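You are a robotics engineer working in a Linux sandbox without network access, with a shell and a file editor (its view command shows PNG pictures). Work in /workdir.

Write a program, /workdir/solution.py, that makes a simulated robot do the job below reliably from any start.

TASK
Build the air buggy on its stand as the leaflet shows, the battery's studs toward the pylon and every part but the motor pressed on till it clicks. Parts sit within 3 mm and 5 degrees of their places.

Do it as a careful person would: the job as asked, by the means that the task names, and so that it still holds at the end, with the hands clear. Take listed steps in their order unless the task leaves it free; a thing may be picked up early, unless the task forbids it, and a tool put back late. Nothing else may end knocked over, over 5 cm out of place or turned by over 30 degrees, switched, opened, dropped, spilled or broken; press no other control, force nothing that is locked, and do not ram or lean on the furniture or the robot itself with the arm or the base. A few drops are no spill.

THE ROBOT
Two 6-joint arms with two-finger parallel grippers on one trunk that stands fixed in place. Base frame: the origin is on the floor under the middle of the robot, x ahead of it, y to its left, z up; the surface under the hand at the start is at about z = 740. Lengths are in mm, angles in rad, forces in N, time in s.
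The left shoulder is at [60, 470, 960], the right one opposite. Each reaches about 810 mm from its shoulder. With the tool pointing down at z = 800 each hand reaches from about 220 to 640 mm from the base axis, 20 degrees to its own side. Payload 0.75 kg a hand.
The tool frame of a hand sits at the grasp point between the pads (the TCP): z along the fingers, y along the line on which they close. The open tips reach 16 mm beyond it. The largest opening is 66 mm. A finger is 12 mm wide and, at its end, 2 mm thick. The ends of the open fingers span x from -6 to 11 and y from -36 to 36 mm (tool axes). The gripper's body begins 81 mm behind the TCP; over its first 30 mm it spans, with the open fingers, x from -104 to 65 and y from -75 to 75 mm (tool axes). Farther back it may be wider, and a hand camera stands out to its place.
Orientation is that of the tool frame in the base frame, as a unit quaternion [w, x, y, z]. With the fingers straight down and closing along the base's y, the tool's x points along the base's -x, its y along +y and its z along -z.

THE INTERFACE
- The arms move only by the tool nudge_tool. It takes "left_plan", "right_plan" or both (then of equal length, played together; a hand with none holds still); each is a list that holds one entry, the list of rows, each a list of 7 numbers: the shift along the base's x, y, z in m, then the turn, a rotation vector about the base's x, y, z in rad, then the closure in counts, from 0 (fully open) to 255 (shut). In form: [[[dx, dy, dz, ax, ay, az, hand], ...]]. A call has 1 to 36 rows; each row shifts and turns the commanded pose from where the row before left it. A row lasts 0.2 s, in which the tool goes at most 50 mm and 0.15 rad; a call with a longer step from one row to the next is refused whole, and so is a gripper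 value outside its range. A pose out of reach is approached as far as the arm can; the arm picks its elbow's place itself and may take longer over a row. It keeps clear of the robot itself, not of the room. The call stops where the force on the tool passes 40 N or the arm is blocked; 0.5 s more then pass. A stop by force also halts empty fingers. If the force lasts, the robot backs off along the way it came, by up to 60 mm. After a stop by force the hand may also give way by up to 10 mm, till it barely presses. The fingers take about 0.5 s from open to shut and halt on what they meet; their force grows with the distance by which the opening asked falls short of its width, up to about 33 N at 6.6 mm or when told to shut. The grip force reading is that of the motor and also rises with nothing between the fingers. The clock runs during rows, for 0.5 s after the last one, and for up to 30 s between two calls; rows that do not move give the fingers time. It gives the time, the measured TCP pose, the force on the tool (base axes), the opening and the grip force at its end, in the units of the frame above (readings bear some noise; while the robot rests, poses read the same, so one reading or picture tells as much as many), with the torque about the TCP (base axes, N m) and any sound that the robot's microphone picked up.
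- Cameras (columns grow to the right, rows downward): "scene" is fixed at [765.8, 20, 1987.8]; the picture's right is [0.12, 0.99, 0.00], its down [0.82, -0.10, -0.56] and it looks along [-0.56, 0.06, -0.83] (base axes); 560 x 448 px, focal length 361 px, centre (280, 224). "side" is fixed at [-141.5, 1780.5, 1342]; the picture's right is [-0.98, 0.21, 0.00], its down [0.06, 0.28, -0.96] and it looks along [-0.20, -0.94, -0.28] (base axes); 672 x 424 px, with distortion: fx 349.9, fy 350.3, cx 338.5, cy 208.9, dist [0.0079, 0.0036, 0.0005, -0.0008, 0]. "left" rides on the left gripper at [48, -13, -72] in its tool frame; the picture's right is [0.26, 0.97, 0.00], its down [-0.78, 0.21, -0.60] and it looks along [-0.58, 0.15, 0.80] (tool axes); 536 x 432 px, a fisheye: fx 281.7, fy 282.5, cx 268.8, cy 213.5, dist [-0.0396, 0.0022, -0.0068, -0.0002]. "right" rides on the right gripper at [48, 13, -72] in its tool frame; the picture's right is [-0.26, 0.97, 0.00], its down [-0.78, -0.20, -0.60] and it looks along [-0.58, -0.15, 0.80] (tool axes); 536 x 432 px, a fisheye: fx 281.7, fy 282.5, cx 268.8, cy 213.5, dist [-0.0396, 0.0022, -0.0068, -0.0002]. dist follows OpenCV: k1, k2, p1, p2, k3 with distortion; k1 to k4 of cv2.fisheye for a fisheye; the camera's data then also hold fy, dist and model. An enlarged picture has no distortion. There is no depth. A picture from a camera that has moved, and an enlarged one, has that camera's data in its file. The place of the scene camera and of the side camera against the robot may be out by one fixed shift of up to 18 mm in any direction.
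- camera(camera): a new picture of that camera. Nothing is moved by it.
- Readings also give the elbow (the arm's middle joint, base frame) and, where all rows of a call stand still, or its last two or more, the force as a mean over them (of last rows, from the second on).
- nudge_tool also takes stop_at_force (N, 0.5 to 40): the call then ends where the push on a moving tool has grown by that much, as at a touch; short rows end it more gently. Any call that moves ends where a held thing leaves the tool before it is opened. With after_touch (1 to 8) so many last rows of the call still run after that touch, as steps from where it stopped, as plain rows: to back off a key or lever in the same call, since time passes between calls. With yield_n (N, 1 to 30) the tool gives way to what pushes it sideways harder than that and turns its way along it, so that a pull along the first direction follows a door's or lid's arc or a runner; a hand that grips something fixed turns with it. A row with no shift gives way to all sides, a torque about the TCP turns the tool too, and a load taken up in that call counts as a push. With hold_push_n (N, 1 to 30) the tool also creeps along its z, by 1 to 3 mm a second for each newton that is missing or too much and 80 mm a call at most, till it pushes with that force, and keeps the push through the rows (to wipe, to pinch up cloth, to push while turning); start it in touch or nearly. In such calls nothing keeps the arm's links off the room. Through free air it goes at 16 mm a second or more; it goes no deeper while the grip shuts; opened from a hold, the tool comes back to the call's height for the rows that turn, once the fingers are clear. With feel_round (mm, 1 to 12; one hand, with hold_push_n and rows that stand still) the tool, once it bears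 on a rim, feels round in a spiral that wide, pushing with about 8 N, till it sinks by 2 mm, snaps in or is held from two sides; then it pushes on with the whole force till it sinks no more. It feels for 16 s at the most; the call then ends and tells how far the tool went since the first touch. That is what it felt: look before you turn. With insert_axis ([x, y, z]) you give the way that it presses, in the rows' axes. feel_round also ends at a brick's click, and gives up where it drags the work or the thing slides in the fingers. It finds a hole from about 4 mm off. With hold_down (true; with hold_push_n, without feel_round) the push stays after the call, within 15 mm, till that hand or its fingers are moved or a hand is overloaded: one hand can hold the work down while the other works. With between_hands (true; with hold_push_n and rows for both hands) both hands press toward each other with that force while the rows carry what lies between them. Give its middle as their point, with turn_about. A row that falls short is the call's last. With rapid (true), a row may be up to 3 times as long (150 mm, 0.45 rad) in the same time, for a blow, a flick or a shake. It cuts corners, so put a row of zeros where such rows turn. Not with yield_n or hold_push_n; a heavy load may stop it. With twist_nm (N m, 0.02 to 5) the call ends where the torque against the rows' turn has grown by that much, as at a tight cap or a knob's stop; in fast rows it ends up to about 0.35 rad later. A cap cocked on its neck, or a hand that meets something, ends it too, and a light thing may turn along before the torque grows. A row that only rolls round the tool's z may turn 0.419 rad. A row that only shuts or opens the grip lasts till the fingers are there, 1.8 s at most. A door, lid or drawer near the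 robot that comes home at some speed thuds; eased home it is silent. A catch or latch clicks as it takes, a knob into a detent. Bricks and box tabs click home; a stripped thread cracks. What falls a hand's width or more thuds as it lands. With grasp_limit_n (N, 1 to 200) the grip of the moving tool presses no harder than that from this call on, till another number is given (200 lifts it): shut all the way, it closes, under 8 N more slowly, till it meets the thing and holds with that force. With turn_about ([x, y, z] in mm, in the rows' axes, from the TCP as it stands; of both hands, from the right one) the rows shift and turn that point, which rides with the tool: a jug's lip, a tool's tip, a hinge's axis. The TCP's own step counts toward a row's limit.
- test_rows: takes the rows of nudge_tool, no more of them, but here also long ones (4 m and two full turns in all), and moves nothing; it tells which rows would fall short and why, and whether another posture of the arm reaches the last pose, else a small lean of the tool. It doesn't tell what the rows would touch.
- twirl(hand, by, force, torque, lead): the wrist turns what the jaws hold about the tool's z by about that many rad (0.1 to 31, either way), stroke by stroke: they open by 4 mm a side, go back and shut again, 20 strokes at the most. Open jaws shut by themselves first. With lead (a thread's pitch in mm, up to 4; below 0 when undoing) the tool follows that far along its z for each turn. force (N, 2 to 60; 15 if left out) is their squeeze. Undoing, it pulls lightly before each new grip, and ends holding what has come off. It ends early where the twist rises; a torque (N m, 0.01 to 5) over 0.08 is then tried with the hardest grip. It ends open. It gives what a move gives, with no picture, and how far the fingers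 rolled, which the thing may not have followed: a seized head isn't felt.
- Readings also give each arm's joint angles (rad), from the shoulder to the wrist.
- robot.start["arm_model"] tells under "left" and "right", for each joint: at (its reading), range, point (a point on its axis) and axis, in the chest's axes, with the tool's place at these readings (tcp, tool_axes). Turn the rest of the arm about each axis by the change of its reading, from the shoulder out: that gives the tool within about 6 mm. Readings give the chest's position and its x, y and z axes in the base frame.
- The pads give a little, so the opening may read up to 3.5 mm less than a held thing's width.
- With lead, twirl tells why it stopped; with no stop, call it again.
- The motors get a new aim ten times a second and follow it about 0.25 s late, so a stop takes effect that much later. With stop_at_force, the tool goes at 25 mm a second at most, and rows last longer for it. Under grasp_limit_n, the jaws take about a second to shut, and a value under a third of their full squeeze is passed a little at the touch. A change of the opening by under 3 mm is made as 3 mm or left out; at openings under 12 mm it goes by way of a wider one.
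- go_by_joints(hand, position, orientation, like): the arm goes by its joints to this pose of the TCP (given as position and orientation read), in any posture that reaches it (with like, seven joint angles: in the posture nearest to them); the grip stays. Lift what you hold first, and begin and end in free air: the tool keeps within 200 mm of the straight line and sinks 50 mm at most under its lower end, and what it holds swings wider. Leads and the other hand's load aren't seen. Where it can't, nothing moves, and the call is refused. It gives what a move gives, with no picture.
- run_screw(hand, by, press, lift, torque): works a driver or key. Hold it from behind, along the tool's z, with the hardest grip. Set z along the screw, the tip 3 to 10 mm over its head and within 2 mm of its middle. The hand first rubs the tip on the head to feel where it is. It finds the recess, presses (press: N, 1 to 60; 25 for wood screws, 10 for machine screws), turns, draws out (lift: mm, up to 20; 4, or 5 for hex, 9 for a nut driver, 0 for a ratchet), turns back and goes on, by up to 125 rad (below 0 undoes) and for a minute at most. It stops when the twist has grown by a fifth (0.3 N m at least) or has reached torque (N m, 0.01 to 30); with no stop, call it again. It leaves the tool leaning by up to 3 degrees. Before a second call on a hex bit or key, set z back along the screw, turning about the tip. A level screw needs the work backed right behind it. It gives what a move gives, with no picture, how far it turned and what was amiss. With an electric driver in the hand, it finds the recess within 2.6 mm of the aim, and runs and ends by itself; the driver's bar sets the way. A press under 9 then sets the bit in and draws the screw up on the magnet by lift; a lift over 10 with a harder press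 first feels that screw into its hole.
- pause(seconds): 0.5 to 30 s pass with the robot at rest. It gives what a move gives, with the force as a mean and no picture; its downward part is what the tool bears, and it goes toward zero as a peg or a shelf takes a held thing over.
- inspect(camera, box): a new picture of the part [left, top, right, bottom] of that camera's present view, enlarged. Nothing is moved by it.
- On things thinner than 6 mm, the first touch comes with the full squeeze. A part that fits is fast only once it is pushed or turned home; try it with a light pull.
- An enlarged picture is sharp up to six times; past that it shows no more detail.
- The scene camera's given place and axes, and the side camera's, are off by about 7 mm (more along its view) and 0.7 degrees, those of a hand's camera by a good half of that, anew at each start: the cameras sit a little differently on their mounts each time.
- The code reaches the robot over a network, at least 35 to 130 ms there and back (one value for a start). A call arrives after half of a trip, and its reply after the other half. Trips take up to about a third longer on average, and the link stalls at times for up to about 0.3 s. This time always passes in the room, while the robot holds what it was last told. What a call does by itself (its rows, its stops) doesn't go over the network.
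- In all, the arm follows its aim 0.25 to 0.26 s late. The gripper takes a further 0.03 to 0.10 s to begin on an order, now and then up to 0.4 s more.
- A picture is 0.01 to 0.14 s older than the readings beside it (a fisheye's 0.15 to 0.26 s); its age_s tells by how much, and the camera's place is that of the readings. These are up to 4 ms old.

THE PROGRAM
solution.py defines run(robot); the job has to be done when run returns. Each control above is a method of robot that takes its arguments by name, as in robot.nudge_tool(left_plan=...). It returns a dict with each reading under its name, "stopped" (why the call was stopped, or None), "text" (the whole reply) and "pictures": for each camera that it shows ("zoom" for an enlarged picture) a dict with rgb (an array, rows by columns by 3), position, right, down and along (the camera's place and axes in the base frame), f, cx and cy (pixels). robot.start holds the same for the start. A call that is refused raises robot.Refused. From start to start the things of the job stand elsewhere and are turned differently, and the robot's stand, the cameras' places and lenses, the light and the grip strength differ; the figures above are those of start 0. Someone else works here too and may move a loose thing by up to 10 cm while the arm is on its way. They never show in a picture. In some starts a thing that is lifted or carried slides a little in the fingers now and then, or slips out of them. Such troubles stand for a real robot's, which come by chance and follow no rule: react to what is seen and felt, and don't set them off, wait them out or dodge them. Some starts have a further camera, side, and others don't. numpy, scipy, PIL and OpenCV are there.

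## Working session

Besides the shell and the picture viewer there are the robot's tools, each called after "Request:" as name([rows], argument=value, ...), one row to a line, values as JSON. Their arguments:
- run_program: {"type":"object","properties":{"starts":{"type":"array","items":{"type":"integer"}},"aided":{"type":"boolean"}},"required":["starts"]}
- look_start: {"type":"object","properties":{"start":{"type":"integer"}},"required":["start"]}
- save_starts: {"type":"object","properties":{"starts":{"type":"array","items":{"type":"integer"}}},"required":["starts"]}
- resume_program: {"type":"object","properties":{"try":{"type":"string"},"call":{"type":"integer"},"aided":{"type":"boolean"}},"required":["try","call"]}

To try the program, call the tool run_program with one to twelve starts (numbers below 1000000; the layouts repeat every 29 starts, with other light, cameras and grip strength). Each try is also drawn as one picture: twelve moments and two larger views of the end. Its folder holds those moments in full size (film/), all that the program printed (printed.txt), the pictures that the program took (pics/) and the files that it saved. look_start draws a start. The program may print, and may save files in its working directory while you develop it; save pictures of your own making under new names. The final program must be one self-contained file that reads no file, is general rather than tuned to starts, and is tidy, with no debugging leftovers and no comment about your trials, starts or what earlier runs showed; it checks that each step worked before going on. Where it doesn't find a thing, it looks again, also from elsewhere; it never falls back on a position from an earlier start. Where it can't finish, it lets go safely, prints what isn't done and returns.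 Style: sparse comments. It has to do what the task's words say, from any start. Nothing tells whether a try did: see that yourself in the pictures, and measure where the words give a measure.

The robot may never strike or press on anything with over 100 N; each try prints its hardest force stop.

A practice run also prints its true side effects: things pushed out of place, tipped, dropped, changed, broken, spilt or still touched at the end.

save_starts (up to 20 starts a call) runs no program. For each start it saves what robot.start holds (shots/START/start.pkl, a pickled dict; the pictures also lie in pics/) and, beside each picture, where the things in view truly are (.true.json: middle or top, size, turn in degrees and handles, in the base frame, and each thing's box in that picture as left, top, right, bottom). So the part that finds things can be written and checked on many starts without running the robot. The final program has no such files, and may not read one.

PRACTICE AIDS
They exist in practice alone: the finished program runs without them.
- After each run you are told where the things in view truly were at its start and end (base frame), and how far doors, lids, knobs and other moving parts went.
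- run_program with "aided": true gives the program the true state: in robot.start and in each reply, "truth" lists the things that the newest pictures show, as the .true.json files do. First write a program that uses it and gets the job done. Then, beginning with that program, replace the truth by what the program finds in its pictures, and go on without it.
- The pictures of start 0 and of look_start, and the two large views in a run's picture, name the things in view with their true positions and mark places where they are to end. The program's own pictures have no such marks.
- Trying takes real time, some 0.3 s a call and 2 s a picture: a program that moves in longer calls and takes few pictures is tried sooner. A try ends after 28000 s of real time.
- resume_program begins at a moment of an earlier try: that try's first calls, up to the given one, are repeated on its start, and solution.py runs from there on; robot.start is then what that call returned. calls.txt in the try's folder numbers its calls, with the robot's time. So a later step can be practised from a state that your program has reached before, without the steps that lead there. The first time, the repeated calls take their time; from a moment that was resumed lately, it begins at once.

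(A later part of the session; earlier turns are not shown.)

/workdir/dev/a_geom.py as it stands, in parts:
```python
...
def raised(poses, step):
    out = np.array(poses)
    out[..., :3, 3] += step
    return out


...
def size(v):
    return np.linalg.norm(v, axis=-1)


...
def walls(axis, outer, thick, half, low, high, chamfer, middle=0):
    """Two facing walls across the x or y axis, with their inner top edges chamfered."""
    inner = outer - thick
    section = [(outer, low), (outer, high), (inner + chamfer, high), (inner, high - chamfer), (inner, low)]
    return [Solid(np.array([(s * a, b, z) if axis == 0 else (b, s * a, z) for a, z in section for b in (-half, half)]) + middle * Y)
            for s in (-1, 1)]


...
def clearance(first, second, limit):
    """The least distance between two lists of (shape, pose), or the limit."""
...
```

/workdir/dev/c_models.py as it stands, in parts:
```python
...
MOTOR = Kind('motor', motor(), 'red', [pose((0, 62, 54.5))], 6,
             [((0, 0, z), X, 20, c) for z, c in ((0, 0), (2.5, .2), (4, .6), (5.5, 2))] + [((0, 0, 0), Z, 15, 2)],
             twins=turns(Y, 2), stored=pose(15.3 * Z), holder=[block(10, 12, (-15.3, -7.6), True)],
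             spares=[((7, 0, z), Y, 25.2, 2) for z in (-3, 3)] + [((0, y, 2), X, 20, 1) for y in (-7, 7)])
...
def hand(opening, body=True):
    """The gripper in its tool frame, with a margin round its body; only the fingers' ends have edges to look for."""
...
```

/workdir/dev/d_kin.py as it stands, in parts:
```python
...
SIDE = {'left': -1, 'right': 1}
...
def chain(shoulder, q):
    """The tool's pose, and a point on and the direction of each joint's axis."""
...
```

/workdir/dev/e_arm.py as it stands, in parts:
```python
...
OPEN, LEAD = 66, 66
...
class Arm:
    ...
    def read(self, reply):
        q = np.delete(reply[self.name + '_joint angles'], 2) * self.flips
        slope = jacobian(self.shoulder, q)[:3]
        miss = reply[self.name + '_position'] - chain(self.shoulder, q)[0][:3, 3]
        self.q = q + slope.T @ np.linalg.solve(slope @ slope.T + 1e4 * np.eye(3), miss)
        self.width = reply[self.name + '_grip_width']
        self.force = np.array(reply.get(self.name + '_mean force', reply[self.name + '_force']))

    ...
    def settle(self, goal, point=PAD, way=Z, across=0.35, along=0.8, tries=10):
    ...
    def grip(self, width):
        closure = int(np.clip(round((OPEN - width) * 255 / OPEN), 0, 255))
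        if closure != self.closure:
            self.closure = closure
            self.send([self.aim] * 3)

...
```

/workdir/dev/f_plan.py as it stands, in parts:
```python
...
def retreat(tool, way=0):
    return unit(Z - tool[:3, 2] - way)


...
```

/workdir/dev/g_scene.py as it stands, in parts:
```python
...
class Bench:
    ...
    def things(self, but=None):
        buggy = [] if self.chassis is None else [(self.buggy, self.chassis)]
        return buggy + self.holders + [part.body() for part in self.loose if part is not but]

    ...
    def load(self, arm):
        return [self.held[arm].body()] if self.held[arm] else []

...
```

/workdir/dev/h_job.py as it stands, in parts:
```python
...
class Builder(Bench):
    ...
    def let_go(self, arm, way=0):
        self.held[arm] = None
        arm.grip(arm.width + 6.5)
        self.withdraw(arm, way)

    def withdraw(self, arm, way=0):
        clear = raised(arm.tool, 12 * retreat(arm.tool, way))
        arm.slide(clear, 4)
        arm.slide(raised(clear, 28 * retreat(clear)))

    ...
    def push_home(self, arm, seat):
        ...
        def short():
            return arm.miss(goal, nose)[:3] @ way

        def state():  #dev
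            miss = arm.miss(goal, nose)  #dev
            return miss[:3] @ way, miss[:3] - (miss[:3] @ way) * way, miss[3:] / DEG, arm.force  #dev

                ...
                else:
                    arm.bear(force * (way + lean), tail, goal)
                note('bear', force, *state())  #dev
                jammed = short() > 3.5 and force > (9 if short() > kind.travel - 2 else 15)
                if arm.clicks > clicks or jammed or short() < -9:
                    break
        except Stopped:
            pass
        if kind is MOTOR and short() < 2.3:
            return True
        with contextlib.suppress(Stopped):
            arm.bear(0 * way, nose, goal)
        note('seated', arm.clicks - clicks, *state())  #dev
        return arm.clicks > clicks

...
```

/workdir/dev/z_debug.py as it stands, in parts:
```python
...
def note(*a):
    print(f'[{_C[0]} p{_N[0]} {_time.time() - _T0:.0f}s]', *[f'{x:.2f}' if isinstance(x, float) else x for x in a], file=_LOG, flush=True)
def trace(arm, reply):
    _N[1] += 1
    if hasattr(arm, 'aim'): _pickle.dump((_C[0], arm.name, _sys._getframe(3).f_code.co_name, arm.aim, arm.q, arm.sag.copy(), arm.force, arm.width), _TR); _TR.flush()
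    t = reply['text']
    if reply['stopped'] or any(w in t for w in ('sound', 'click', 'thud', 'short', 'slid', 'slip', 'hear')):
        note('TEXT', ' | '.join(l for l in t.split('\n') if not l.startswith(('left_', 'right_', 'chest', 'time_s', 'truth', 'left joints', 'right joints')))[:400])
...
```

```bash
cd /workdir/dev; cat g_scene.py
```

```text
# ---------------------------------------------------------------- knowing where things are

COLOURS = {  # hue in degrees, saturation and value: from, to
    'green': (75, 148, 0.2, 1, 0.2, 1), 'wood': (15, 55, 0.15, 0.7, 0.3, 1), 'purple': (250, 330, 0.18, 1, 0.2, 1),
    'teal': (120, 190, 0.35, 1, 0.15, 1), 'red': (-20, 15, 0.43, 1, 0.16, 1), 'white': (0, 360, 0, 0.22, 0.6, 1),
    'blue': (195, 245, 0.3, 1, 0.16, 1), 'yellow': (42, 68, 0.38, 1, 0.4, 1), 'orange': (14, 50, 0.58, 1, 0.45, 1)}
GROUND = Shape([block(600, 600, (-50, 0), True)])
FLIPS = np.array([pose(rotation=r) for r in Rotation.create_group('O').as_matrix()])


def tinted(picture, colour):
    hue, saturation, value = cv2.split(cv2.cvtColor(picture.smooth / 255, cv2.COLOR_RGB2HSV))
    limits = COLOURS[colour]
    if colour == 'teal':
        mat = hue[tinted(picture, 'green') > 0]
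        limits = (np.percentile(mat, 25) + 17 if len(mat) else 135, *limits[1:])
    hue = (hue - limits[0]) % 360 + limits[0]
    return np.all([(c >= a) & (c <= b) for c, a, b in zip((hue, saturation, value), limits[::2], limits[1::2])], 0).astype(np.uint8)


def cover(picture, bodies):
    """The pixels that the (shape, pose) pairs cover, with a narrow rim."""
    mask = np.zeros(picture.limit[::-1], np.uint8)
    for shape, at in bodies:
        for solid in shape.solids:
            points = carry(inverse(picture.camera) @ at, solid.points)
            if points[:, 2].min() > 2:
                cv2.fillConvexPoly(mask, cv2.convexHull(picture.project(points).clip(-2e4, 2e4).astype(np.int32)), 1)
    return cv2.dilate(mask, np.ones((5, 5)))


def spill(picture, part, screens):
    """How much of the part's colour lies just outside its outline, against what lies within."""
    colour, scale = tinted(picture, part.kind.colour), picture.f / size(part.middle() - picture.camera[:3, 3])
    away = cv2.distanceTransform(1 - cover(picture, [part.body()]), cv2.DIST_L2, 3) / scale
    return colour[(away > 0.7) & (away < 7) & (cover(picture, screens) == 0)].sum() / (colour[away == 0].sum() + 1)


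def blobs(picture, colour, height, screens, anywhere=False):
    """Where the patches of the colour lie, on the mat or anywhere, taken at the given height; the largest first."""
    field = np.full(picture.limit[::-1], anywhere, np.uint8)
    _, labels, stats, _ = cv2.connectedComponentsWithStats(cv2.erode(tinted(picture, 'green'), np.ones((7, 7))))
    green = cv2.findNonZero(np.uint8((labels > 0) & (stats[labels, 4] > 0.01 * labels.size)))
    if green is not None:
        cv2.fillConvexPoly(field, cv2.convexHull(green), 1)
    field &= 1 - cover(picture, screens)
    mask = cv2.morphologyEx(tinted(picture, colour) & field, cv2.MORPH_CLOSE, np.ones((7, 7)))
    _, _, stats, _ = cv2.connectedComponentsWithStats(cv2.morphologyEx(mask, cv2.MORPH_OPEN, np.ones((2, 2))))
    eye, found = picture.camera[:3, 3], []
    for (left, top, wide, high, area) in sorted(stats[1:].tolist(), key=lambda s: -s[4]):
        ray = picture.camera[:3, :3] @ picture.ray(np.array([left + wide / 2, top + high / 2]))
        distance = (height - eye[2]) / min(ray[2], -1e-3)
        if ray[2] < -0.4 and (120 if colour == 'white' else 20) < area * (distance / picture.f) ** 2 < (4000 if anywhere else np.inf):
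            found.append(eye + distance * ray)
    return found


def room_at(point, bodies):
    return min(shape.distance(carry(inverse(at), [point]))[0] for shape, at in bodies)


@functools.cache
def tumbles(kind):
    """Attitudes spread over all that the part can take, without their twins."""
    rotations = Rotation.random(3000, random_state=0).as_matrix()
    return np.array([pose(rotation=r) for r in rotations if np.trace(r @ kind.twins[:, :3, :3], axis1=1, axis2=2).argmax() == 0])


def best_fit(fit, guesses, doubt, tries, good, still=False):
    """The score and the pose of the best fit. A wider search counts only where it does clearly better."""
    best = fit.best(guesses, doubt / 16, 3)[:2] if still else (-1, None)
    for widen, more in ((1, 1), (16, 5)):
        found = fit.best(guesses, widen * doubt, more * tries, 6 + more)[:2]
        best = found if found[0] > best[0] + 0.07 else best
        if best[0] > good:
            break
    return best


class Part:
    """A part, and whether it is sure which way round it lies. In a hand, its pose is in the tool frame."""

    def __init__(self, kind, at, sure=False):
        self.kind, self.at, self.sure, self.fallen = kind, at, sure, False
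        self.slid, self.seen, self.unseen, self.jams = np.zeros(3), False, 0, 0

    def body(self):
        return self.kind.shape, self.at

    def points(self):
        return carry(self.at, self.kind.shape.points)

    def middle(self):
        return carry(self.at, self.kind.shape.middle)

    def read_hub(self, picture, at, screens):
        """Turns a wheel round, and is then sure of it, if its hub in the pose `at` plainly shows a hole or none."""
        eye = carry(inverse(at), picture.camera[:3, 3])
        face = np.sign(eye[0])
        hub = carry(at, np.vstack([ring(r, face * 6.5, axis=0, sides=16) for r in (0.7, 1.4, 2, 2.6)]))
        pixels = picture.project(carry(inverse(picture.camera), hub)).astype(np.float32)
        hidden = any(shape.hides(carry(inverse(there), hub), (inverse(there) @ picture.camera)[:3, 3]).any() for shape, there in screens)
        if not hidden and abs(unit(eye - face * 6.5 * X)[0]) > 0.4 and picture.inside(pixels).all():
            dark, light = np.percentile(cv2.remap(picture.smooth[..., 0], pixels[None], None, cv2.INTER_LINEAR), (8, 92))
            note('hub', face, dark, light, dark / light, unit(eye - face * 6.5 * X)[0], self.sure)  #dev
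            if not 0.65 < dark / light < 0.8:
                self.at, self.sure = self.at @ spin(Z * np.pi * ((dark / light < 0.7) != (face < 0))), True


class Bench:
    """The arms, and what is known of the buggy and of the parts round it."""

    def __init__(self, robot):
        self.arms = [Arm(robot, name) for name in ('left', 'right')]
        for arm in self.arms:
            arm.partner = self.arms[arm is self.arms[0]]
        self.chassis = self.stand = self.lost_at = None
        self.in_doubt = False
        self.buggy, self.mounted, self.loose, self.holders, self.shunned, self.decoys = CHASSIS.shape, [], [], [], [], []
        self.held = {arm: None for arm in self.arms}
        self.floor, self.leeway, self.random = 765, 160, np.random.default_rng(0)

    def things(self, but=None):
        buggy = [] if self.chassis is None else [(self.buggy, self.chassis)]
        return buggy + self.holders + [part.body() for part in self.loose if part is not but]

    def obstacles(self, but=None):
        if self.stand is None:
            return [(GROUND, pose([450, 0, self.floor])), *self.things(but)]
        return [(ROOM, self.stand), (EASEL, self.stand @ pose(self.leeway * X)), *self.things(but)]

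    def load(self, arm):
        return [self.held[arm].body()] if self.held[arm] else []

    def hands(self):
        return [(shape, arm.tool @ at) for arm in self.arms for shape, at in [(arm.fingers(False), pose()), *self.load(arm)]]

    def travel(self, arm, goal):
        other = arm.partner
        if arm.lost:
            arm.jump(arm.tool)
        arm.follow(route(arm, goal, self.load(arm), self.obstacles(), balls(other, other.tool, other.width), self.floor))

    def park(self, arm):
        if size(gap(arm.tool, arm.home)[:3]) > 40:
            self.travel(arm, arm.home)

    def view(self, target, distance, arm=None, bias=lambda q, sight: 0):
        """Brings the camera of a free hand to see the target past the fingers, and returns that arm."""
        options = []
        for a in [arm] if arm else [a for a in self.arms if not self.held[a]]:
            sight = ATTITUDES[:, :3, :3] @ unit(np.array([-0.3, -0.08 * SIDE[a.name], 0.95]))
            tools = raised(ATTITUDES, target - distance * sight - ATTITUDES[:, :3, :3] @ a.mount[:3, 3])
            q = np.nan_to_num(a.joints(tools))
            cost = strain(a, tools) + ((sight[:, 2] + 0.9).clip(0) / 0.12) ** 2 + bias(q, sight) + (0 if arm else 0.15 * size(q - a.q) ** 2)
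            cost[sight[:, 2] > -0.55] = np.inf
            options += [(cost[k], a, tools[k]) for k in np.argsort(cost)[:60] if np.isfinite(cost[k])]
        roomy = (o for o in sorted(options, key=lambda o: o[0]) if clearance([(hand(OPEN), o[2])], self.obstacles(), 30) >= 30)
        for _, a, tool in itertools.islice(roomy, 3):
            with contextlib.suppress(Blocked):
                self.park(a.partner)
                a.grip(OPEN)
                self.travel(a, tool)
                a.send([a.aim])
                return a
        return None

    def views(self, target, distance, count, bias=lambda sight: 0):
        """Yields arms whose cameras see the target from one side after another."""
        sights = []

        def cost(_, sight):
            return bias(sight) + sum(12 * np.exp(-size(sight - s) ** 2 / 0.4) for s in sights)

        for _ in range(count):
            arm = self.view(target, distance, bias=cost) or self.view(target, distance + 90, bias=cost)
            if arm:
                sights.append(unit(target - arm.camera[:3, 3]))
                yield arm

    # ------------------------------------------------------------ the chassis and the calibration

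    def sight_chassis(self, picture, guesses, tries):
        """Fits the chassis from guesses that may be far off, coarsely at first and then in round after round."""
        if not picture:
            return 0, None, None
        coarse, fine = (Fit(p, CHASSIS.shape, self.hands()) for p in (picture.halved(), picture))
        doubt = spread(18, 4.5)
        best = fine.best(coarse.best(guesses, doubt, tries, 12)[1], doubt / 4)
        for share in (1, 0.25, 1):
            if 0.25 < best[0] < 0.7:
                best = max(best, fine.best(best[1], share * doubt, 40, 10), key=lambda b: b[0])
        note('chassis', best[0])  #dev
        return best

    def find_chassis(self):
        for target in ((450, -20), (450, 110), (450, -150), (540, -20), (350, -20), (450, 240), (450, -280)):
            arm = self.view(np.r_[target, self.floor], 340)
            wide = arm and arm.photograph([np.r_[target, self.floor]], 230)
            for spot in blobs(wide, 'wood', self.floor - MAT, self.hands())[:3] if wide else ():
                score, at, _ = self.sight_chassis(arm.photograph([spot], 125), raised(turns(Z, 60), spot), 4)
                if score > 0.47:
                    return at
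        raise Trouble('the chassis is not to be seen')

    def calibrate(self):
        """Finds the joints' offsets and the cameras' mounts from pictures of the chassis and of the fingers."""
        self.chassis = self.find_chassis()
        self.chassis = pose(self.chassis[:3, 3], turn(Z * np.arctan2(self.chassis[1, 0], self.chassis[0, 0])))
        given, sights = [arm.mount for arm in self.arms], []
        for arm in self.arms:
            visited, fingers = [], []

            def novelty(q, _):
                return sum(5 * np.exp(-size((q - v) * [2, 2, 2, 1.5, 1.5, 0.6]) ** 2 / 1.5) for v in visited)

            for k in range(16):
                if len(visited) == 9:
                    break
                target = carry(self.chassis, [0, (-40, 40, 0)[k % 3], 0])
                if not any(self.view(target, d, arm, novelty) for d in (205 + 15 * (k % 4), 290, 350)):
                    continue
                picture = arm.photograph(carry(self.chassis, CHASSIS.shape.points), 20 if len(visited) < 4 else 6)
                score, at, covariance = self.sight_chassis(picture, self.chassis, 40)
                if score > 0.5:
                    visited.append(arm.q)
                    axes = np.kron(np.eye(2), arm.camera[:3, :3])
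                    sights.append((arm, arm.q, inverse(arm.camera) @ at, axes.T @ covariance @ axes + spread(0.15, 0.1)))
                    self.adjust(sights, given)
                    if len(visited) > 5 and len(fingers) < 2:
                        fingers += self.sight_fingers(arm)
            sights += fingers
            self.adjust(sights, given)
            if not fingers:
                raise Trouble(f'the {arm.name} camera cannot be calibrated')
        self.stand = self.chassis
        self.floor = self.stand[2, 3] + MAT

    def sight_fingers(self, arm):
        arm.grip(30)
        picture = arm.photograph(carry(arm.tool, TIP + corners(5, 17, (-16, 0))), 6)
        score, at, covariance = Fit(picture, hand(arm.width, False)).best(arm.tool, spread(1.5, 1.2), 24, 6)
        axes = np.kron(np.eye(2), arm.camera[:3, :3])
        return [(arm, None, inverse(arm.camera) @ at, axes.T @ covariance @ axes + spread(0.2, 0.3))] if score > 0.45 else []

    def adjust(self, sights, given):
        own = np.r_[np.array([1.5, 1, 1, 2.5, 2, 2.5]) * DEG, [0.7] * 3, [4] * 3, [0.7 * DEG] * 3]
        belief = 1 / np.r_[own, own, 100, 100, 30, 0.002, 0.002, 1] ** 2
        for _ in range(4):
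            state = [np.r_[a.offsets, a.base - a.shoulder, gap(pose(), inverse(m) @ a.mount)] for a, m in zip(self.arms, given)]
            state = np.r_[state[0], state[1], 0, 0, 0, np.cross(Z, self.chassis[:3, 2])[:2], 0]
            firm, pull = np.diag(belief), -belief * state
            for arm, q, seen, covariance in sights:
                slope, k = np.zeros((6, 36)), 15 * self.arms.index(arm)
                tool = pose() if q is None else arm.pose_at(q)
                camera = tool @ arm.mount
                at = camera @ seen
                slope[:, k + 9:k + 15] = lever(camera, at[:3, 3])
                if q is not None:
                    slope[:, k:k + 6] = jacobian(arm.base, q + arm.offsets, (arm.mount @ seen)[:3, 3])
                    slope[:3, k + 6:k + 9], slope[:, 30:] = np.eye(3), -np.eye(6)
                axes, miss = np.kron(np.eye(2), camera[:3, :3]), gap(at, pose() if q is None else self.chassis)
                weight = np.linalg.inv(axes @ covariance @ axes.T)
                weight /= 1 + miss @ weight @ miss / 40 * (_ > 1)
                firm, pull = firm + slope.T @ weight @ slope, pull + slope.T @ weight @ miss
            step = np.linalg.solve(firm, pull)
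            self.chassis = shifted(self.chassis, step[30:])
            for arm, part in zip(self.arms, (step[:15], step[15:30])):
                arm.offsets, arm.base, arm.mount = arm.offsets + part[:6], arm.base + part[6:9], arm.mount @ shifted(pose(), part[9:])

    # ------------------------------------------------------------ loose parts

    def level(self, spot):
        """The height of the mat or of the table under the spot."""
        return self.floor + (TABLE - MAT) * (BOARD.distance(np.r_[carry(inverse(self.stand), spot)[:2], MAT - 1][None])[0] > 0)

    def identify(self, arm, spot, kinds, fallen):
        """The score and the part that explain the thing at the spot best: laid out, at rest, or leaning on something."""
        picture = arm.photograph([spot], max(k.shape.radius for k in kinds) + (18 if fallen else 12))
        eye, screens, best = arm.camera[:3, 3], self.things() + self.hands(), (0, None)

        def sighted(height):
            return eye + np.multiply.outer((height - eye[2]) / (spot[2] - eye[2]), spot - eye)

        for stage, kind in itertools.product(range(3 if fallen else 1), kinds) if picture else ():
            if best[0] > (0.72 if fallen else 1):
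                break
            riders, least, middle = [kind.holder] if kind.holder and not stage else [], 5 * kind.shape.radius, kind.shape.middle
            if stage < 2:
                guesses = raised(YAWS[:, None] @ (rests(kind) if stage else kind.stored[None]), self.level(spot) * Z).reshape(-1, 4, 4)
                middles = guesses[:, :3, :3] @ middle + guesses[:, :3, 3]
                guesses, doubt = raised(guesses, sighted(middles[:, 2]) - middles), spread((6, 6, 1.5), (1.5, 1.5, 6))
            else:
                props = self.things() if self.level(spot) == self.floor else self.obstacles()
                points = [p for p in sighted(self.floor + np.arange(-12, 90, 25)) if 0 < room_at(p, props) < kind.shape.radius]
                guesses = [raised(tumbles(kind), p - tumbles(kind)[:, :3, :3] @ middle) for p in points]
                doubt = spread(8, 9)
            if len(guesses):
                coarse = Fit(picture.halved() if stage else picture, kind.shape, screens, riders, least)
                at = coarse.best(guesses, doubt, 1, (6, 12, 40)[stage])[1]
                score, at = best_fit(Fit(picture, kind.shape, screens, riders, least), at, spread(1.5, 2.5), 8, 0.66)
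                part = Part(kind, at, not stage)
                sunk = self.level(part.middle()) - part.points()[:, 2].min()
                note('try', kind.name, stage, np.size(guesses) // 16, score, at[:3, 3], at[2, :3], spill(picture, part, screens), sunk)  #dev
                score -= min(spill(picture, part, screens), 0.3) + 0.02 * max(sunk - 4, 0)
                best = max(best, (score, part), key=lambda b: b[0])
        return best

    def missing(self):
        kinds = list(LEAFLET)
        for part in [*self.mounted, *self.loose, *filter(None, self.held.values())]:
            kinds.remove(part.kind)
        return kinds

    def scan(self, arm, target, fallen):
        """Takes stock of the missing parts that show round the target, and returns them."""
        wide, count = arm.photograph([target], 135), len(self.loose)
        for colour in dict.fromkeys(k.colour for k in self.missing()) if wide else ():
            known = [p for p in [*self.loose, *(Part(p.kind, self.chassis @ p.at) for p in self.mounted)] if p.kind.colour == colour]
            screens = [p.body() for p in known] if fallen else self.things()
            spots = blobs(wide, colour, self.floor + 15, screens + self.hands(), fallen)[:8]
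            kinds, found = [k for k in self.missing() if k.colour == colour], []
            for spot in sorted(spots, key=lambda s: size(s - target)):
                if sum(score > 0.72 for score, _ in found) < len(kinds) and all(size(spot - d) > 30 for d in self.decoys):
                    found.append(self.identify(arm, spot, list(dict.fromkeys(kinds)), fallen))
            for score, part in sorted(found, key=lambda f: -f[0]):
                if score > 0.55 and part.kind in self.missing() and all(size(part.middle() - p.middle()) > 12 for p in known):
                    note('found', part.kind.name, score, part.at[:3, 3], part.at[2, :3])  #dev
                    if part.sure and part.kind.holder:
                        tilt = Rotation.align_vectors([Z], [part.at[:3, :3] @ part.kind.stored[2, :3]])[0].as_rotvec()
                        self.holders.append((part.kind.holder, shifted(part.at, np.r_[0, 0, 0, tilt])))
                    part.sure, part.fallen = part.sure and not fallen and part.kind not in (WHEEL, BATTERY), fallen
                    known.append(part)
                    self.loose.append(part)
        return self.loose[count:]

    def examine(self, part):
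        """Looks at a loose part from several sides, to settle which way round it lies. Tells whether it is there."""
        kind, centre = part.kind, pose(part.kind.shape.middle)
        poses = [part.at] if kind is WHEEL else part.at @ centre @ FLIPS @ inverse(centre)
        options, looks = [((0.015 if part.fallen else 0.06) * (at[2, :3] @ part.at[2, :3] > 0.9), at) for at in poses], 0
        for arm in self.views(part.middle(), 215, 5, lambda sight: 30 * (kind is WHEEL) * (np.abs(sight @ part.at[:3, 0]) < 0.52)):
            picture, screens = arm.photograph(part.points(), 12), self.things(part) + self.hands()
            if picture:
                fit = Fit(picture, kind.shape, screens)
                fits = [fit.best(at, spread(3, 3), 12 if len(options) < 9 else 3, 2) for _, at in options]
                if max(f[0] for f in fits) > 0.45:
                    options = sorted(((merit + (score - 0.4) * fit.length(at) / (10 * kind.shape.radius), at)
                                      for (merit, _), (score, at, _) in zip(options, fits)), key=lambda o: -o[0])
                    options, looks = [o for o in options if o[0] > options[0][0] - 0.25][:8], looks + 1
                    part.at, part.sure = options[0][1], kind is not WHEEL and looks == 3
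                    note('examine', kind.name, np.array([o[0] for o in options]), part.at[:3, 3], part.at[2, :3])  #dev
                    if kind is WHEEL:
                        part.read_hub(picture, part.at, screens)
            if part.sure:
                return True
        part.sure = looks > 1
        return part.sure

    def lose(self, part):
        self.loose.remove(part)
        self.lost_at = part.middle()
        raise Trouble(f'the {part.kind.name} is not where it was')

    def survey(self):
        for target in carry(self.stand, [(x, y, MAT) for y in (210, -200) for x in (-60, 60)] + [(0, -130, MAT), (0, 130, MAT)]):
            for arm in self.views(target, 270, 1) if self.missing() else ():
                self.scan(arm, target, False)

    def perched(self):
        return self.chassis[:3, 2] @ self.stand[:3, 2] < np.cos(2.2 * DEG)

    def fit_buggy(self, picture, doubt):
        guesses = np.array([self.chassis, self.stand]) if self.perched() else self.chassis
        return best_fit(Fit(picture, self.buggy, self.hands()), guesses, doubt, 12, 0.58) if picture else (0, None)

    def review(self):
        """Finds the buggy afresh. If it has moved far, the board has taken everything along."""
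        for arm in self.views(self.chassis[:3, 3], 320, 4):
            picture = arm.photograph(carry(self.chassis, self.buggy.points), 40)
            score, at = self.fit_buggy(picture, spread((8, 8, 1), (0.6, 0.6, 3)))
            note('review', score, picture and gap(self.stand, at) / [1, 1, 1, DEG, DEG, DEG])  #dev
            if score > 0.4:
                self.chassis, self.in_doubt, step = at, False, gap(self.stand, at)
                if size(step[:2]) > 12:
                    move = shifted(self.stand, step * [1, 1, 0, 0, 0, 1]) @ inverse(self.stand)
                    self.stand, self.holders = move @ self.stand, [(shape, move @ there) for shape, there in self.holders]
                    for part in self.loose:
                        part.at = move @ part.at
                return
        raise Trouble('the buggy is not to be seen')

    def search(self, near):
        """Looks for missing parts, from all sides of the point and then ever farther from it."""
        near = np.r_[near[:2], self.floor]
        grid = sorted(carry(self.stand, corners((-230, -110, 0, 110), range(-420, 421, 140), [MAT])), key=lambda t: size(t - near))
        for target, count in [(near, 3), *((t, 1) for t in grid), *((t, 3) for t in grid[:6])]:
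            for arm in self.views(target, 270, count):
                for part in self.scan(arm, target, True):
                    if self.examine(part):
                        # Where a part lies, the leaflet's easel cannot stand.
                        self.leeway = max(self.leeway, carry(inverse(self.stand), part.points())[:, 0].max() + 20)
                    else:
                        self.loose.remove(part)
                        if self.level(part.middle()) < self.floor:
                            self.decoys.append(part.middle())
                if not self.missing():
                    return
```

```bash
cd /workdir; cat dev/tr.py; cat > dev/rel.py <<'E'
import sys,glob,pickle,re,numpy as np
sys.path.insert(0,'dev')
from lib import *
for d in sorted(sum([glob.glob(f'/workdir/runs/{p}*') for p in sys.argv[1:]],[])):
    T=[]
    try:
        f=open(d+'/trace.pkl','rb')
        while True: T.append(pickle.load(f))
    except Exception: pass
    ck=[(int(m[1]),m[2]) for m in re.finditer(r'CHECKPOINT (\d+) (\w+)',open(d+'/log.txt').read())]
    do=[(int(m[1]),m[2]) for m in re.finditer(r'\[(\d+) [^\]]*\] do (\w+)',open(d+'/log.txt').read())]
    for i in range(1,len(T)-2):
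        if T[i][2]=='grip' and T[i-1][2] in('bear','correct','follow') and T[i-1][1]==T[i][1] and 3<T[i][7]-T[i-1][7]<10 and T[i+1][2]=='follow':
            name=[n for c,n in ck if c<=T[i][0]][-1:]; act=[n for c,n in do if c<=T[i][0]][-1:]
            sh=np.array([60,-470*SIDE[T[i][1]],960.])
            P=[chain(sh,T[j][4])[0][:3,3] for j in range(i-1,i+3)]
            mv=size(P[2]-P[1]); dw=T[i+2][7]-T[i][7]
            if name==['motor'] or mv<8 or abs(dw)>0.45:
                print(d[-11:],T[i][0],name,act,'w',T[i-1][7],T[i][7],T[i+1][7],T[i+2][7],'open step',(P[1]-P[0]).round(1),'moved %.1f'%mv,'F',T[i+1][6].round(0), '<<<' if mv<8 or abs(dw)>.45 else '')
E
python dev/rel.py 041 050 | cut -c1-170
```

```text
import sys,pickle,glob
exec(open('/workdir/dev/lib.py').read().replace("os.path.dirname(os.path.abspath(__file__))","'/workdir/dev'"))
def load_trace(run):
    f=open(sorted(glob.glob(f'/workdir/runs/{run}*'))[0]+'/trace.pkl','rb'); out=[]
    while True:
        try: out.append(pickle.load(f))
        except EOFError: return out
SH={'left':np.array([60,470,960.]),'right':np.array([60,-470,960.])}
if __name__=='__main__':
    a,b=map(int,sys.argv[2].split('-'))
    for c,name,caller,aim,q,sag,force,width in load_trace(sys.argv[1]):
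        if a<=c<=b:
            A,Q=chain(SH[name],aim)[0],chain(SH[name],q)[0]
            print(c,name[0],caller[:8].ljust(8),Q[:3,3].round(1),'lag',((aim-q)*1e3).round(1),'sag',(sag*1e3).round(0),force.round(0),width)
041_start67 228 ['wheel'] ['lS31'] w 40.5 47.5 47.5 47.5 open step [-0.   0.1 -0. ] moved 7.2 F [ 1. -1. -3.] <<<
041_start67 353 ['wheel'] ['lS52'] w 41.0 48.0 48.0 48.0 open step [ 0.1  0.1 -0.2] moved 6.8 F [ 2. -5. -4.] <<<
041_start67 531 ['battery'] ['rS20'] w 25.2 31.2 31.2 31.2 open step [-0.1 -0.  -0. ] moved 6.7 F [ 2.  1. -3.] <<<
041_start67 636 ['switch'] ['rS10'] w 15.0 22.0 22.0 22.0 open step [0.9 0.9 0.4] moved 7.6 F [ 2.  3. -4.] <<<
041_start67 740 ['pylon'] ['rS40'] w 24.8 31.8 31.8 31.8 open step [-0.5 -0.9 -1.2] moved 7.6 F [ 4.  5. -3.] <<<
041_start67 783 ['motor'] ['rS40'] w 18.2 24.8 24.2 24.2 open step [ 0.6 -0.4 -0.7] moved 8.7 F [ 5.  6. -3.] <<<
041_start67 837 ['clamp'] ['rS40'] w 30.5 37.5 37.5 37.5 open step [1.  0.1 0.1] moved 8.0 F [ 6.  6. -2.] <<<
041_start67 980 ['beacon'] ['rS30'] w 12.2 18.2 18.2 18.2 open step [-0.2 -0.2 -0.1] moved 7.5 F [ 1.  2. -3.] <<<
041_start68 687 ['switch'] ['rS0'] w 24.8 30.8 30.8 30.8 open step [-0.2  0.2  0. ] moved 7.7 F [-0. -0. -3.] <<<
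041_start68 881 ['motor'] ['rS30'] w 18.2 24.2 24.2 24.2 open step [0.  0.  0.2] moved 7.7 F [ 1. -0. -3.] <<<
041_start69 577 ['battery'] ['rS10'] w 25.5 32.3 32.3 32.3 open step [-0.   0.3  0.1] moved 6.8 F [ 2.  3. -2.] <<<
041_start69 629 ['cab'] ['lS25'] w 36.5 43.3 43.3 43.3 open step [-0.4  0.6 -0.1] moved 7.8 F [ 5. -6. -4.] <<<
041_start69 677 ['switch'] ['rS0'] w 25.1 31.9 31.9 31.9 open step [-0.3  0.2 -0.5] moved 7.9 F [ 1.  1. -2.] <<<
041_start69 790 ['pylon'] ['rS30'] w 24.7 31.9 31.9 31.9 open step [ 0.2 -0.3 -0.2] moved 7.8 F [ 1.  2. -3.] <<<
041_start69 833 ['motor'] ['rS19'] w 18.2 24.7 24.3 24.3 open step [ 1.2 -1.4 -0.3] moved 4.9 F [ 1.  1. -3.] <<<
041_start69 925 ['propeller'] ['rR0'] w 10.6 18.2 17.5 17.5 open step [-0.5  0.1 -3.9] moved 9.5 F [ 0.  1. -3.] <<<
041_start70 230 ['wheel'] ['lS32'] w 40.8 47.8 47.8 47.8 open step [ 0.1 -0.4  0.1] moved 8.0 F [-1. -1. -2.] <<<
041_start70 350 ['wheel'] ['lS30'] w 40.5 47.4 47.4 47.4 open step [ 1.  -0.7  0.1] moved 7.9 F [ 3. -6. -3.] <<<
041_start70 704 ['pylon'] ['rS40'] w 24.8 31.8 31.8 31.8 open step [ 0.2 -0.4 -0.3] moved 7.5 F [ 5.  5. -3.] <<<
041_start70 750 ['motor'] ['rS40'] w 18.0 25.2 25.2 25.2 open step [ 0.6 -0.2  0.2] moved 9.5 F [ 7.  7. -2.] 
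041_start70 796 ['clamp'] ['rS40'] w 30.4 37.4 37.4 37.4 open step [ 0.1 -0.4 -0.2] moved 7.5 F [ 6.  7. -3.] <<<
041_start71 405 ['wheel'] ['lS30'] w 40.5 47.5 47.5 47.5 open step [-1.8  0.3 -0.2] moved 7.4 F [ 0. -1. -2.] <<<
041_start71 631 ['switch'] ['rS10'] w 24.8 31.9 31.9 31.9 open step [ 0.   0.3 -0.7] moved 7.6 F [ 1.  1. -3.] <<<
041_start71 770 ['motor'] ['rS10'] w 18.4 24.5 24.5 24.5 open step [ 1.3 -0.8 -0.3] moved 9.1 F [ 3.  3. -2.] 
041_start72 300 ['wheel'] ['lS33'] w 40.6 46.9 46.9 46.9 open step [ 0.8 -0.7  0.2] moved 7.9 F [ 2. -6. -4.] <<<
041_start72 434 ['wheel'] ['lS20'] w 39.9 45.9 45.9 45.9 open step [-0.7  0.6 -0.1] moved 5.8 F [ 0. -1. -4.] <<<
041_start72 666 ['bumper'] ['rS20'] w 12.9 19.8 19.8 19.8 open step [-0.4  0.2 -0.1] moved 7.6 F [ 1.  0. -3.] <<<
041_start72 713 ['pylon'] ['rS49'] w 24.8 31.7 31.7 31.7 open step [ 0.2  0.  -0.3] moved 7.9 F [ 6.  6. -3.] <<<
041_start72 745 ['motor'] ['rR50'] w 18.2 24.1 24.1 24.1 open step [-0.   0.1  0.1] moved 11.4 F [ 5.  5. -4.] 
041_start72 778 ['motor'] ['lR18'] w 18.5 25.1 25.4 25.4 open step [ 1.   1.8 -2.8] moved 10.9 F [ 3. -4. -2.] 
041_start72 814 ['motor'] ['lS1'] w 18.5 24.4 25.1 25.1 open step [-0.6 -0.8 -2.5] moved 11.6 F [ 1. -3. -4.] <<<
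041_start72 862 ['clamp'] ['rS51'] w 30.4 37.3 37.3 37.3 open step [-0.5  0.  -0.4] moved 6.5 F [ 8.  9. -3.] <<<
041_start73 427 ['wheel'] ['lS20'] w 39.7 46.7 46.7 46.7 open step [-0.7 -0.2 -0.3] moved 5.9 F [ 0.  0. -3.] <<<
041_start73 768 ['motor'] ['rS50'] w 18.2 24.3 24.3 24.3 open step [-0.2  0.3  0.6] moved 8.7 F [ 9. 10. -2.] 
041_start73 959 ['beacon'] ['rS30'] w 12.2 18.2 18.2 18.2 open step [-0.  -0.1 -0. ] moved 7.7 F [ 2.  2. -3.] <<<
041_start74 301 ['wheel'] ['lS45'] w 40.8 47.6 47.6 47.6 open step [-0.1  0.9 -0.4] moved 7.6 F [-1. -0. -3.] <<<
041_start74 491 ['battery'] ['rS1'] w 25.2 31.2 31.2 31.2 open step [1.  0.6 2.1] moved 7.7 F [ 0.  1. -3.] <<<
041_start74 735 ['motor'] ['rS10'] w 18.5 25.5 25.5 25.5 open step [ 0.4 -0.3  0.2] moved 7.7 F [ 0.  1. -4.] <<<
041_start75 826 ['motor'] ['rS20'] w 17.8 24.8 24.8 24.8 open step [ 0.2 -0.2 -0.2] moved 9.1 F [ 0.  1. -3.] 
041_start76 762 ['motor'] ['rS20'] w 18.0 25.2 25.2 25.2 open step [ 2.  -2.  -0.8] moved 11.3 F [ 2.  2. -3.] 
041_start77 739 ['motor'] ['rS8'] w 18.5 25.4 25.5 25.5 open step [ 1.8 -1.4  0.3] moved 8.4 F [ 1.  1. -3.] 
041_start77 934 ['beacon'] ['rS1'] w 12.3 19.2 19.4 19.2 open step [-0.8 -0.2  0.1] moved 5.8 F [ 2.  1. -5.] <<<
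041_start78 774 ['motor'] ['rS40'] w 18.5 25.4 25.4 25.4 open step [ 2.  -0.6 -0.4] moved 9.0 F [ 5.  6. -2.] 
050_start79 366 ['wheel'] ['lS51'] w 41.0 48.0 48.0 48.0 open step [ 0.1  0.1 -2.2] moved 7.4 F [ 3. -8. -4.] <<<
050_start79 401 ['wheel'] ['lR4'] w 40.9 46.9 46.9 46.9 open step [-3.1 -0.4 -2.7] moved 7.7 F [ 2. -2. -3.] <<<
050_start79 681 ['bumper'] ['rS2'] w 12.8 19.8 19.8 19.8 open step [-0.1  0.1  0. ] moved 7.9 F [-0.  0. -3.] <<<
050_start79 781 ['motor'] ['rS40'] w 18.3 25.3 25.3 25.3 open step [-0.1  0.1  0.4] moved 10.3 F [ 7.  7. -1.] 
050_start80 402 ['wheel'] ['lR11'] w 40.5 47.5 47.5 47.5 open step [ 0.8  2.6 -3.5] moved 7.1 F [ 1. -3. -3.] <<<
050_start80 809 ['pylon'] ['rS40'] w 24.8 31.7 31.7 31.7 open step [-0.3 -0.1  0.3] moved 7.7 F [ 4.  7. -3.] <<<
050_start80 849 ['motor'] ['rS40'] w 18.2 24.1 24.1 24.1 open step [0.  0.1 0.3] moved 6.9 F [ 4.  5. -3.] <<<
050_start80 904 ['clamp'] ['rS40'] w 30.2 36.4 36.4 36.4 open step [-0.9 -0.  -0.2] moved 6.3 F [ 4.  4. -2.] <<<
050_start81 760 ['motor'] ['rS20'] w 18.1 24.3 24.3 24.3 open step [ 0.8 -1.8 -1.1] moved 8.2 F [ 1.  1. -3.] 
050_start82 801 ['motor'] ['rS50'] w 18.2 24.2 24.2 24.2 open step [ 1.4 -1.6 -1.8] moved 10.0 F [ 7.  8. -4.] 
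050_start83 393 ['wheel'] ['lR12'] w 40.7 47.6 47.6 47.6 open step [-4.6 -0.8 -3.3] moved 7.1 F [ 1. -1. -4.] <<<
050_start83 856 ['motor'] ['rS50'] w 18.4 24.4 24.4 24.4 open step [ 1.2 -0.4  0.8] moved 6.2 F [ 5.  5. -4.] <<<
050_start84 886 ['switch'] ['rS10'] w 14.8 20.9 20.9 20.9 open step [ 0.2  0.2 -0.4] moved 6.9 F [ 1.  0. -4.] <<<
050_start84 1036 ['motor'] ['rS20'] w 17.9 23.9 23.9 23.9 open step [ 0.3 -0.2 -0. ] moved 7.8 F [ 2.  1. -4.] <<<
050_start84 1225 ['beacon'] ['rS1'] w 12.5 18.6 18.6 18.6 open step [-0.  -0.   0.1] moved 6.6 F [ 1.  1. -3.] <<<
050_start85 643 ['switch'] ['rS1'] w 24.8 31.7 31.7 31.7 open step [-0.3 -0.3 -0.7] moved 7.3 F [ 1.  1. -3.] <<<
050_start85 710 ['bumper'] ['rS10'] w 12.9 19.8 19.8 19.8 open step [0.  0.  0.1] moved 7.9 F [ 2.  0. -3.] <<<
050_start85 801 ['motor'] ['rS19'] w 18.4 25.3 25.3 25.3 open step [ 0.1 -0.   0.3] moved 7.3 F [ 1.  2. -3.] <<<
050_start86 738 ['motor'] ['rS1'] w 18.3 25.2 25.2 25.2 open step [-0.2  0.4  0.1] moved 9.3 F [ 1.  2. -3.] 
050_start87 242 ['wheel'] ['lS31'] w 40.6 46.6 46.6 46.6 open step [-0.8  0.7 -0.2] moved 7.8 F [-1.  0. -2.] <<<
050_start87 686 ['bumper'] ['rS1'] w 12.9 19.9 19.9 19.9 open step [0.2 0.1 0. ] moved 7.9 F [ 3.  2. -3.] <<<
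050_start87 731 ['pylon'] ['rS40'] w 24.8 31.8 31.8 31.8 open step [-0.1  0.   0. ] moved 6.9 F [ 6.  8. -3.] <<<
050_start87 774 ['motor'] ['rS40'] w 18.2 24.1 24.1 24.1 open step [0.1 0.1 0.1] moved 8.0 F [ 6.  6. -2.] <<<
050_start87 824 ['clamp'] ['rS40'] w 30.4 37.4 37.4 37.4 open step [-0.2 -0.9 -1.4] moved 6.1 F [ 4.  3. -3.] <<<
050_start88 356 ['wheel'] ['lR11'] w 40.6 47.7 47.7 47.7 open step [-1.3 -0.9 -3.1] moved 7.9 F [ 1.  0. -3.] <<<
050_start88 448 ['wheel'] ['lR11'] w 40.9 47.1 47.1 47.1 open step [-0.2  0.1 -1.5] moved 8.0 F [ 0. -0. -3.] <<<
050_start88 810 ['motor'] ['rS19'] w 18.0 25.1 25.1 25.1 open step [-0.5 -1.7 -0.3] moved 9.8 F [ 3.  4. -2.] 
050_start89 603 ['cab'] ['lS50'] w 36.2 42.2 42.2 42.2 open step [ 0.2  1.1 -2.5] moved 7.6 F [ 5. -7. -3.] <<<
050_start89 792 ['motor'] ['rS2'] w 18.4 24.4 24.4 24.4 open step [-0.  -1.3 -1.3] moved 11.2 F [-1.  0. -2.] 
050_start89 1027 ['beacon'] ['rS0'] w 12.6 19.6 19.6 19.6 open step [ 0.2  0.1 -0.1] moved 7.5 F [ 2.  2. -3.] <<<
050_start90 367 ['wheel'] ['lS41'] w 40.6 47.6 47.6 47.6 open step [-0.1 -0.1 -0.2] moved 7.8 F [ 4. -9. -3.] <<<
050_start90 407 ['wheel'] ['lR3'] w 40.6 47.6 47.6 47.6 open step [-0.7  1.1 -3.5] moved 7.3 F [ 0. -1. -3.] <<<
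050_start90 555 ['battery'] ['rS40'] w 25.0 31.2 31.2 31.2 open step [0.5 0.4 0.2] moved 7.7 F [ 6.  5. -3.] <<<
050_start90 710 ['bumper'] ['rS22'] w 12.9 19.9 19.9 19.9 open step [-0.4  0.2 -0.1] moved 7.8 F [ 1.  2. -4.] <<<
050_start90 804 ['motor'] ['rS50'] w 18.3 24.2 24.2 25.4 open step [ 0.1 -0.5 -1.3] moved 5.2 F [ 8.  8. -3.] <<<
050_start90 872 ['motor'] ['rS50'] w 25.0 33.1 33.1 32.8 open step [-7.8  3.7 -7.6] moved 6.0 F [ 5.  4. -3.] <<<
```

```bash
cd /workdir; ./ed 050_start90:770 <<'E'
sub('h_job.py',
("""        self.held[arm] = None
        arm.grip(arm.width + 6.5)
        self.withdraw(arm, way)
""","""        \"\"\"Opens as far as leaves the fingers most room, even if the hand sinks a little, and draws back.\"\"\"
        self.held[arm] = None
        tools = [raised(arm.tool, step) for step in (-2 * Z, *np.outer((6, 15, 30), retreat(arm.tool, way)))]
        widths = [min(round(arm.width + extra), OPEN) for extra in (7, 10, 13, 16)]
        arm.grip(max(widths, key=lambda width: round(clearance([(hand(width), tool) for tool in tools], self.things(), 4))))
        note('open', arm.width, widths)  #dev
        self.withdraw(arm, way)
"""),
("""        if kind is MOTOR and short() < 2.3:
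            return True
""","""        if kind is MOTOR and short() < 2.3:
            # It is let go just above its seat, so that the fingertips open over the cradle's walls.
            arm.settle(raised(goal, -1.3 * way), nose, way, across=1.2, along=0.6, tries=3)
            note('eased', *state())  #dev
            return True
"""))
E
grep -n "def clearance" -A22 dev/a_geom.py
```

```text
2053 lines
215:def clearance(first, second, limit):
216-    """The least distance between two lists of (shape, pose), or the limit."""
217-    for (a, at), (b, bt) in itertools.product(first, second):
218-        if size(carry(at, a.middle) - carry(bt, b.middle)) < a.radius + b.radius + limit:
219-            between = inverse(at) @ bt
220-            limit = min(a.nearest(carry(between, b.skin), limit), b.nearest(carry(inverse(between), a.skin), limit))
221-        if limit <= 0:
222-            break
223-    return limit
224-
225-
226-def joined(bodies):
227-    return Shape([Solid(carry(at, s.points), s.plain, s.dull) for shape, at in bodies for s in shape.solids],
228-                 [(carry(at, line), at[:3, :3] @ normal) for shape, at in bodies for line, normal in shape.outlines])
```

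Request:
resume_program(try="050_start90", call=770)

```text
start 90: the program ran to its end; ended at 1851 s after 249 calls; force stops 0; side effects: none; picture: runs/052_start90/film.png
truly, at the start (base frame, mm): buggy motor middle [500.0, -130.0, 780.0], turned 0.0 degrees; buggy wheel middle [385.0, 277.0, 786.0], turned -90.0 degrees; buggy wheel middle [385.0, 201.0, 786.0], turned -90.0 degrees; buggy wheel middle [447.0, 277.0, 786.0], turned -90.0 degrees; buggy wheel middle [447.0, 201.0, 786.0], turned -90.0 degrees; motor pylon middle [570.0, -140.0, 791.0], turned -90.0 degrees; motor clamp middle [500.0, -215.0, 773.0], turned -90.0 degrees; buggy propeller middle [570.0, -220.0, 785.0], turned -90.0 degrees; purple block battery middle [425.0, -145.0, 774.0], turned -90.0 degrees; buggy cab middle [550.0, 240.0, 788.0], turned -90.0 degrees; roof beacon middle [435.0, -225.0, 783.0], turned -90.0 degrees; buggy switch middle [365.0, -140.0, 780.0], turned -90.0 degrees; buggy bumper middle [370.0, -215.0, 772.0], turned 0.0 degrees; buggy chassis middle [480.0, 18.0, 795.0], turned -90.0 degrees; front right axle middle [448.0, -33.0, 787.0], turned to 0.0 degrees (shut 0.0, open 360.0); air buggy board middle [475.0, 25.0, 768.0], turned -90.0 degrees
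truly, at the end (base frame, mm): buggy motor middle [479.0, 91.0, 852.0], turned -1.0 degrees; buggy wheel middle [516.0, -34.0, 787.0], turned 90.0 degrees; buggy wheel middle [443.0, 82.0, 787.0], turned 90.0 degrees; buggy wheel middle [443.0, -34.0, 787.0], turned -90.0 degrees; buggy wheel middle [516.0, 82.0, 787.0], turned -90.0 degrees; motor pylon middle [480.0, 86.0, 824.0], turned -91.0 degrees; motor clamp middle [480.0, 86.0, 855.0], turned -90.0 degrees; buggy propeller middle [477.0, 109.0, 848.0], turned 179.0 degrees; purple block battery middle [480.0, 24.0, 806.0], turned -91.0 degrees; buggy cab middle [480.0, 24.0, 821.0], turned -90.0 degrees; roof beacon middle [480.0, 35.0, 851.0], turned 149.0 degrees; buggy switch middle [480.0, -30.0, 812.0], turned 90.0 degrees; buggy bumper middle [480.0, -65.0, 804.0], turned 90.0 degrees
truly, parts that move: front right axle turns from 0 (shut) to 360 (open) degrees: 0 at the start, 0 to 13.7 on the way, 12.7 at the end; rear right axle turns from 0 (shut) to 360 (open) degrees: 7 at the start, 6.8 to 7 on the way, 6.8 at the end; front left axle turns from 0 (shut) to 360 (open) degrees: -12.7 at the start, -12.7 to -12.5 on the way, -12.5 at the end
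```

```bash
cd /workdir; ./lg2 052_start90 790 1030 'buggy|plan|part ' | cut -c1-170 | grep -v " in " | head -70; grep -n "def nearest" -B1 -A14 dev/a_geom.py
```

```text
[802 p8 582s] rim 6.02 [-0.04 -1.01 0.] [-0.21 0.37 -0.23] [-0.1 -0.5 2.4]
[814 p8 587s] bear 2 0.54 [-0.07 1.01 -0.] [0.12 -0.13 -0.07] [-3.7 -2.4 2.]
[815 p8 588s] bear 3 0.46 [-0.06 1.04 -0.] [-0.06 -0.12 -0.19] [4.1 4.6 2.8]
[817 p8 589s] eased 1.23 [0.51 0.8 0.] [0.2 -0.28 -0.3] [-7.4 -6.4 1.3]
[818 p8 592s] open 34.30 [25, 28, 31, 34]
[824 p10 596s] CHECKPOINT 824 clamp
[824 p10 596s] do rP50
[835 p11 601s] shut 30.40 31 [-0.17 -0.1 0.63 -0.07 -0.1 -0.23]
[839 p12 604s] do rS50
[858 p18 620s] bear 4 1.35 [-0.93 -0.34 -0.] [-0.19 -0.12 0.32] [-5.5 -3. 5.3]
[859 p18 621s] bear 7 1.54 [-0.88 -0.28 -0.] [-0.37 -0.41 0.42] [-5.5 -3.3 8.2]
[860 p18 621s] bear 10 1.36 [-0.89 -0.16 -0.] [-0.46 -0.85 0.55] [0.4 2.8 10.2]
[861 p18 622s] bear 13 1.26 [-0.99 -0.06 -0.] [-0.45 -0.85 0.56] [-0.2 2.6 14.6]
[862 p18 622s] TEXT heard: snap
[862 p18 622s] bear 16 0.34 [-1.19 0.1 -0.01] [-0.48 -0.92 0.64] [-4.7 -0.8 15.9]
[863 p18 623s] seated 1 0.63 [-1.27 0.42 -0.01] [-0.19 -0.56 0.31] [-4.6 -4. 1.1]
[864 p18 626s] open 43.30 [37, 40, 43, 46]
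[870 p20 630s] CHECKPOINT 870 propeller
[870 p20 631s] do rP10
[879 p21 637s] shut 10.50 12 [-0.71 0.21 -0.39 0.3 0.3 -0.32]
[883 p22 640s] do rR9
[892 p24 648s] down [0.28 -0.45 -0.03 -0.01 -0.27 -0.01] [1.2 2.1 4.5]
[893 p24 649s] open 18.30 [18, 20, 24, 26]
[895 p24 650s] do lP20
[911 p25 660s] shut 10.50 12 [0.39 0.12 0.61 -0.07 0.03 0.18]
[915 p26 662s] do lS70
[915 p26 664s] detour left 6 [20. 15. 15. 7.92]
[931 p29 682s] steady right 30.00 [-2.18 -0.11 3.96 -0.42 0.23 0.32] [1.8 3. 24.4]
[953 p32 701s] bear 4 0.19 [0.67 0. 0.32] [0.05 -0.14 -0.04] [-0.7 4.4 1.5]
[954 p32 702s] bear 7 -0.19 [0.33 0. 0.51] [0.01 -0.4 -0.16] [-3.4 9.4 2.]
[955 p32 703s] TEXT heard: snap
[955 p32 703s] bear 10 -1.49 [0.1 -0. 0.44] [-0.05 -0.29 -0.22] [-1.7 12.3 3.]
[956 p32 704s] seated 1 -0.47 [0.14 0. 0.21] [-0.2 -0.03 -0.06] [-1.7 1.6 0.6]
[957 p32 708s] open 18.30 [18, 20, 24, 26]
[966 p34 717s] CHECKPOINT 966 beacon
[966 p34 718s] do rP29
[978 p35 726s] shut 12.50 14 [0.54 -0. 0.19 -0.01 -0.06 -0.18]
[982 p37 730s] do rS31
[1006 p45 748s] bear 4 1.69 [0.06 -0.08 0.] [-0.06 -0.24 -0.13] [-0.1 0. 1.8]
[1007 p45 749s] bear 7 0.04 [-0.87 -0.14 -0.] [-0.18 -0.13 -0.1] [-0.5 -2.1 7.9]
[1008 p45 750s] bear 10 -0.17 [-1.2 -0.31 -0.] [-0.1 0.08 -0.2] [1.6 1.4 12.9]
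[1009 p45 750s] TEXT heard: snap
[1009 p45 750s] bear 13 -1.03 [-1.18 -0.7 0.] [-0.14 0.1 -0.23] [0.2 0.5 14.8]
[1010 p45 751s] seated 1 -0.87 [-0.86 -0.65 0.] [0.01 0.08 -0.27] [0. 0. -0.2]
[1011 p45 755s] open 25.70 [20, 22, 26, 28]
[1017 p47 760s] DONE
182-
183:    def nearest(self, points, limit):
184-        """The least distance of the points from the shape, or the limit."""
185-        points = points[((points > self.low - limit) & (points < self.high + limit)).all(1)]
186-        for solid in self.solids if len(points) else ():
187-            near = points[((points > solid.low - limit) & (points < solid.high + limit)).all(1)]
188-            limit = min(limit, solid.distance(near).min()) if len(near) else limit
189-        return limit
190-
191-    def seam(self, rows):
192-        """Edge samples that are buried, or where the face goes on in a neighbouring solid."""
193-        at, run = rows[:, :3], unit(rows[:, 3:6])
194-        out = self.distance(at) < -0.02
195-        for mine, other in ((rows[:, 6:9], rows[:, 9:12]), (rows[:, 9:12], rows[:, 6:9])):
196-            onward = np.cross(run, mine)
197-            beyond = at + 0.1 * onward * np.sign((onward * other).sum(1))[:, None]
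```

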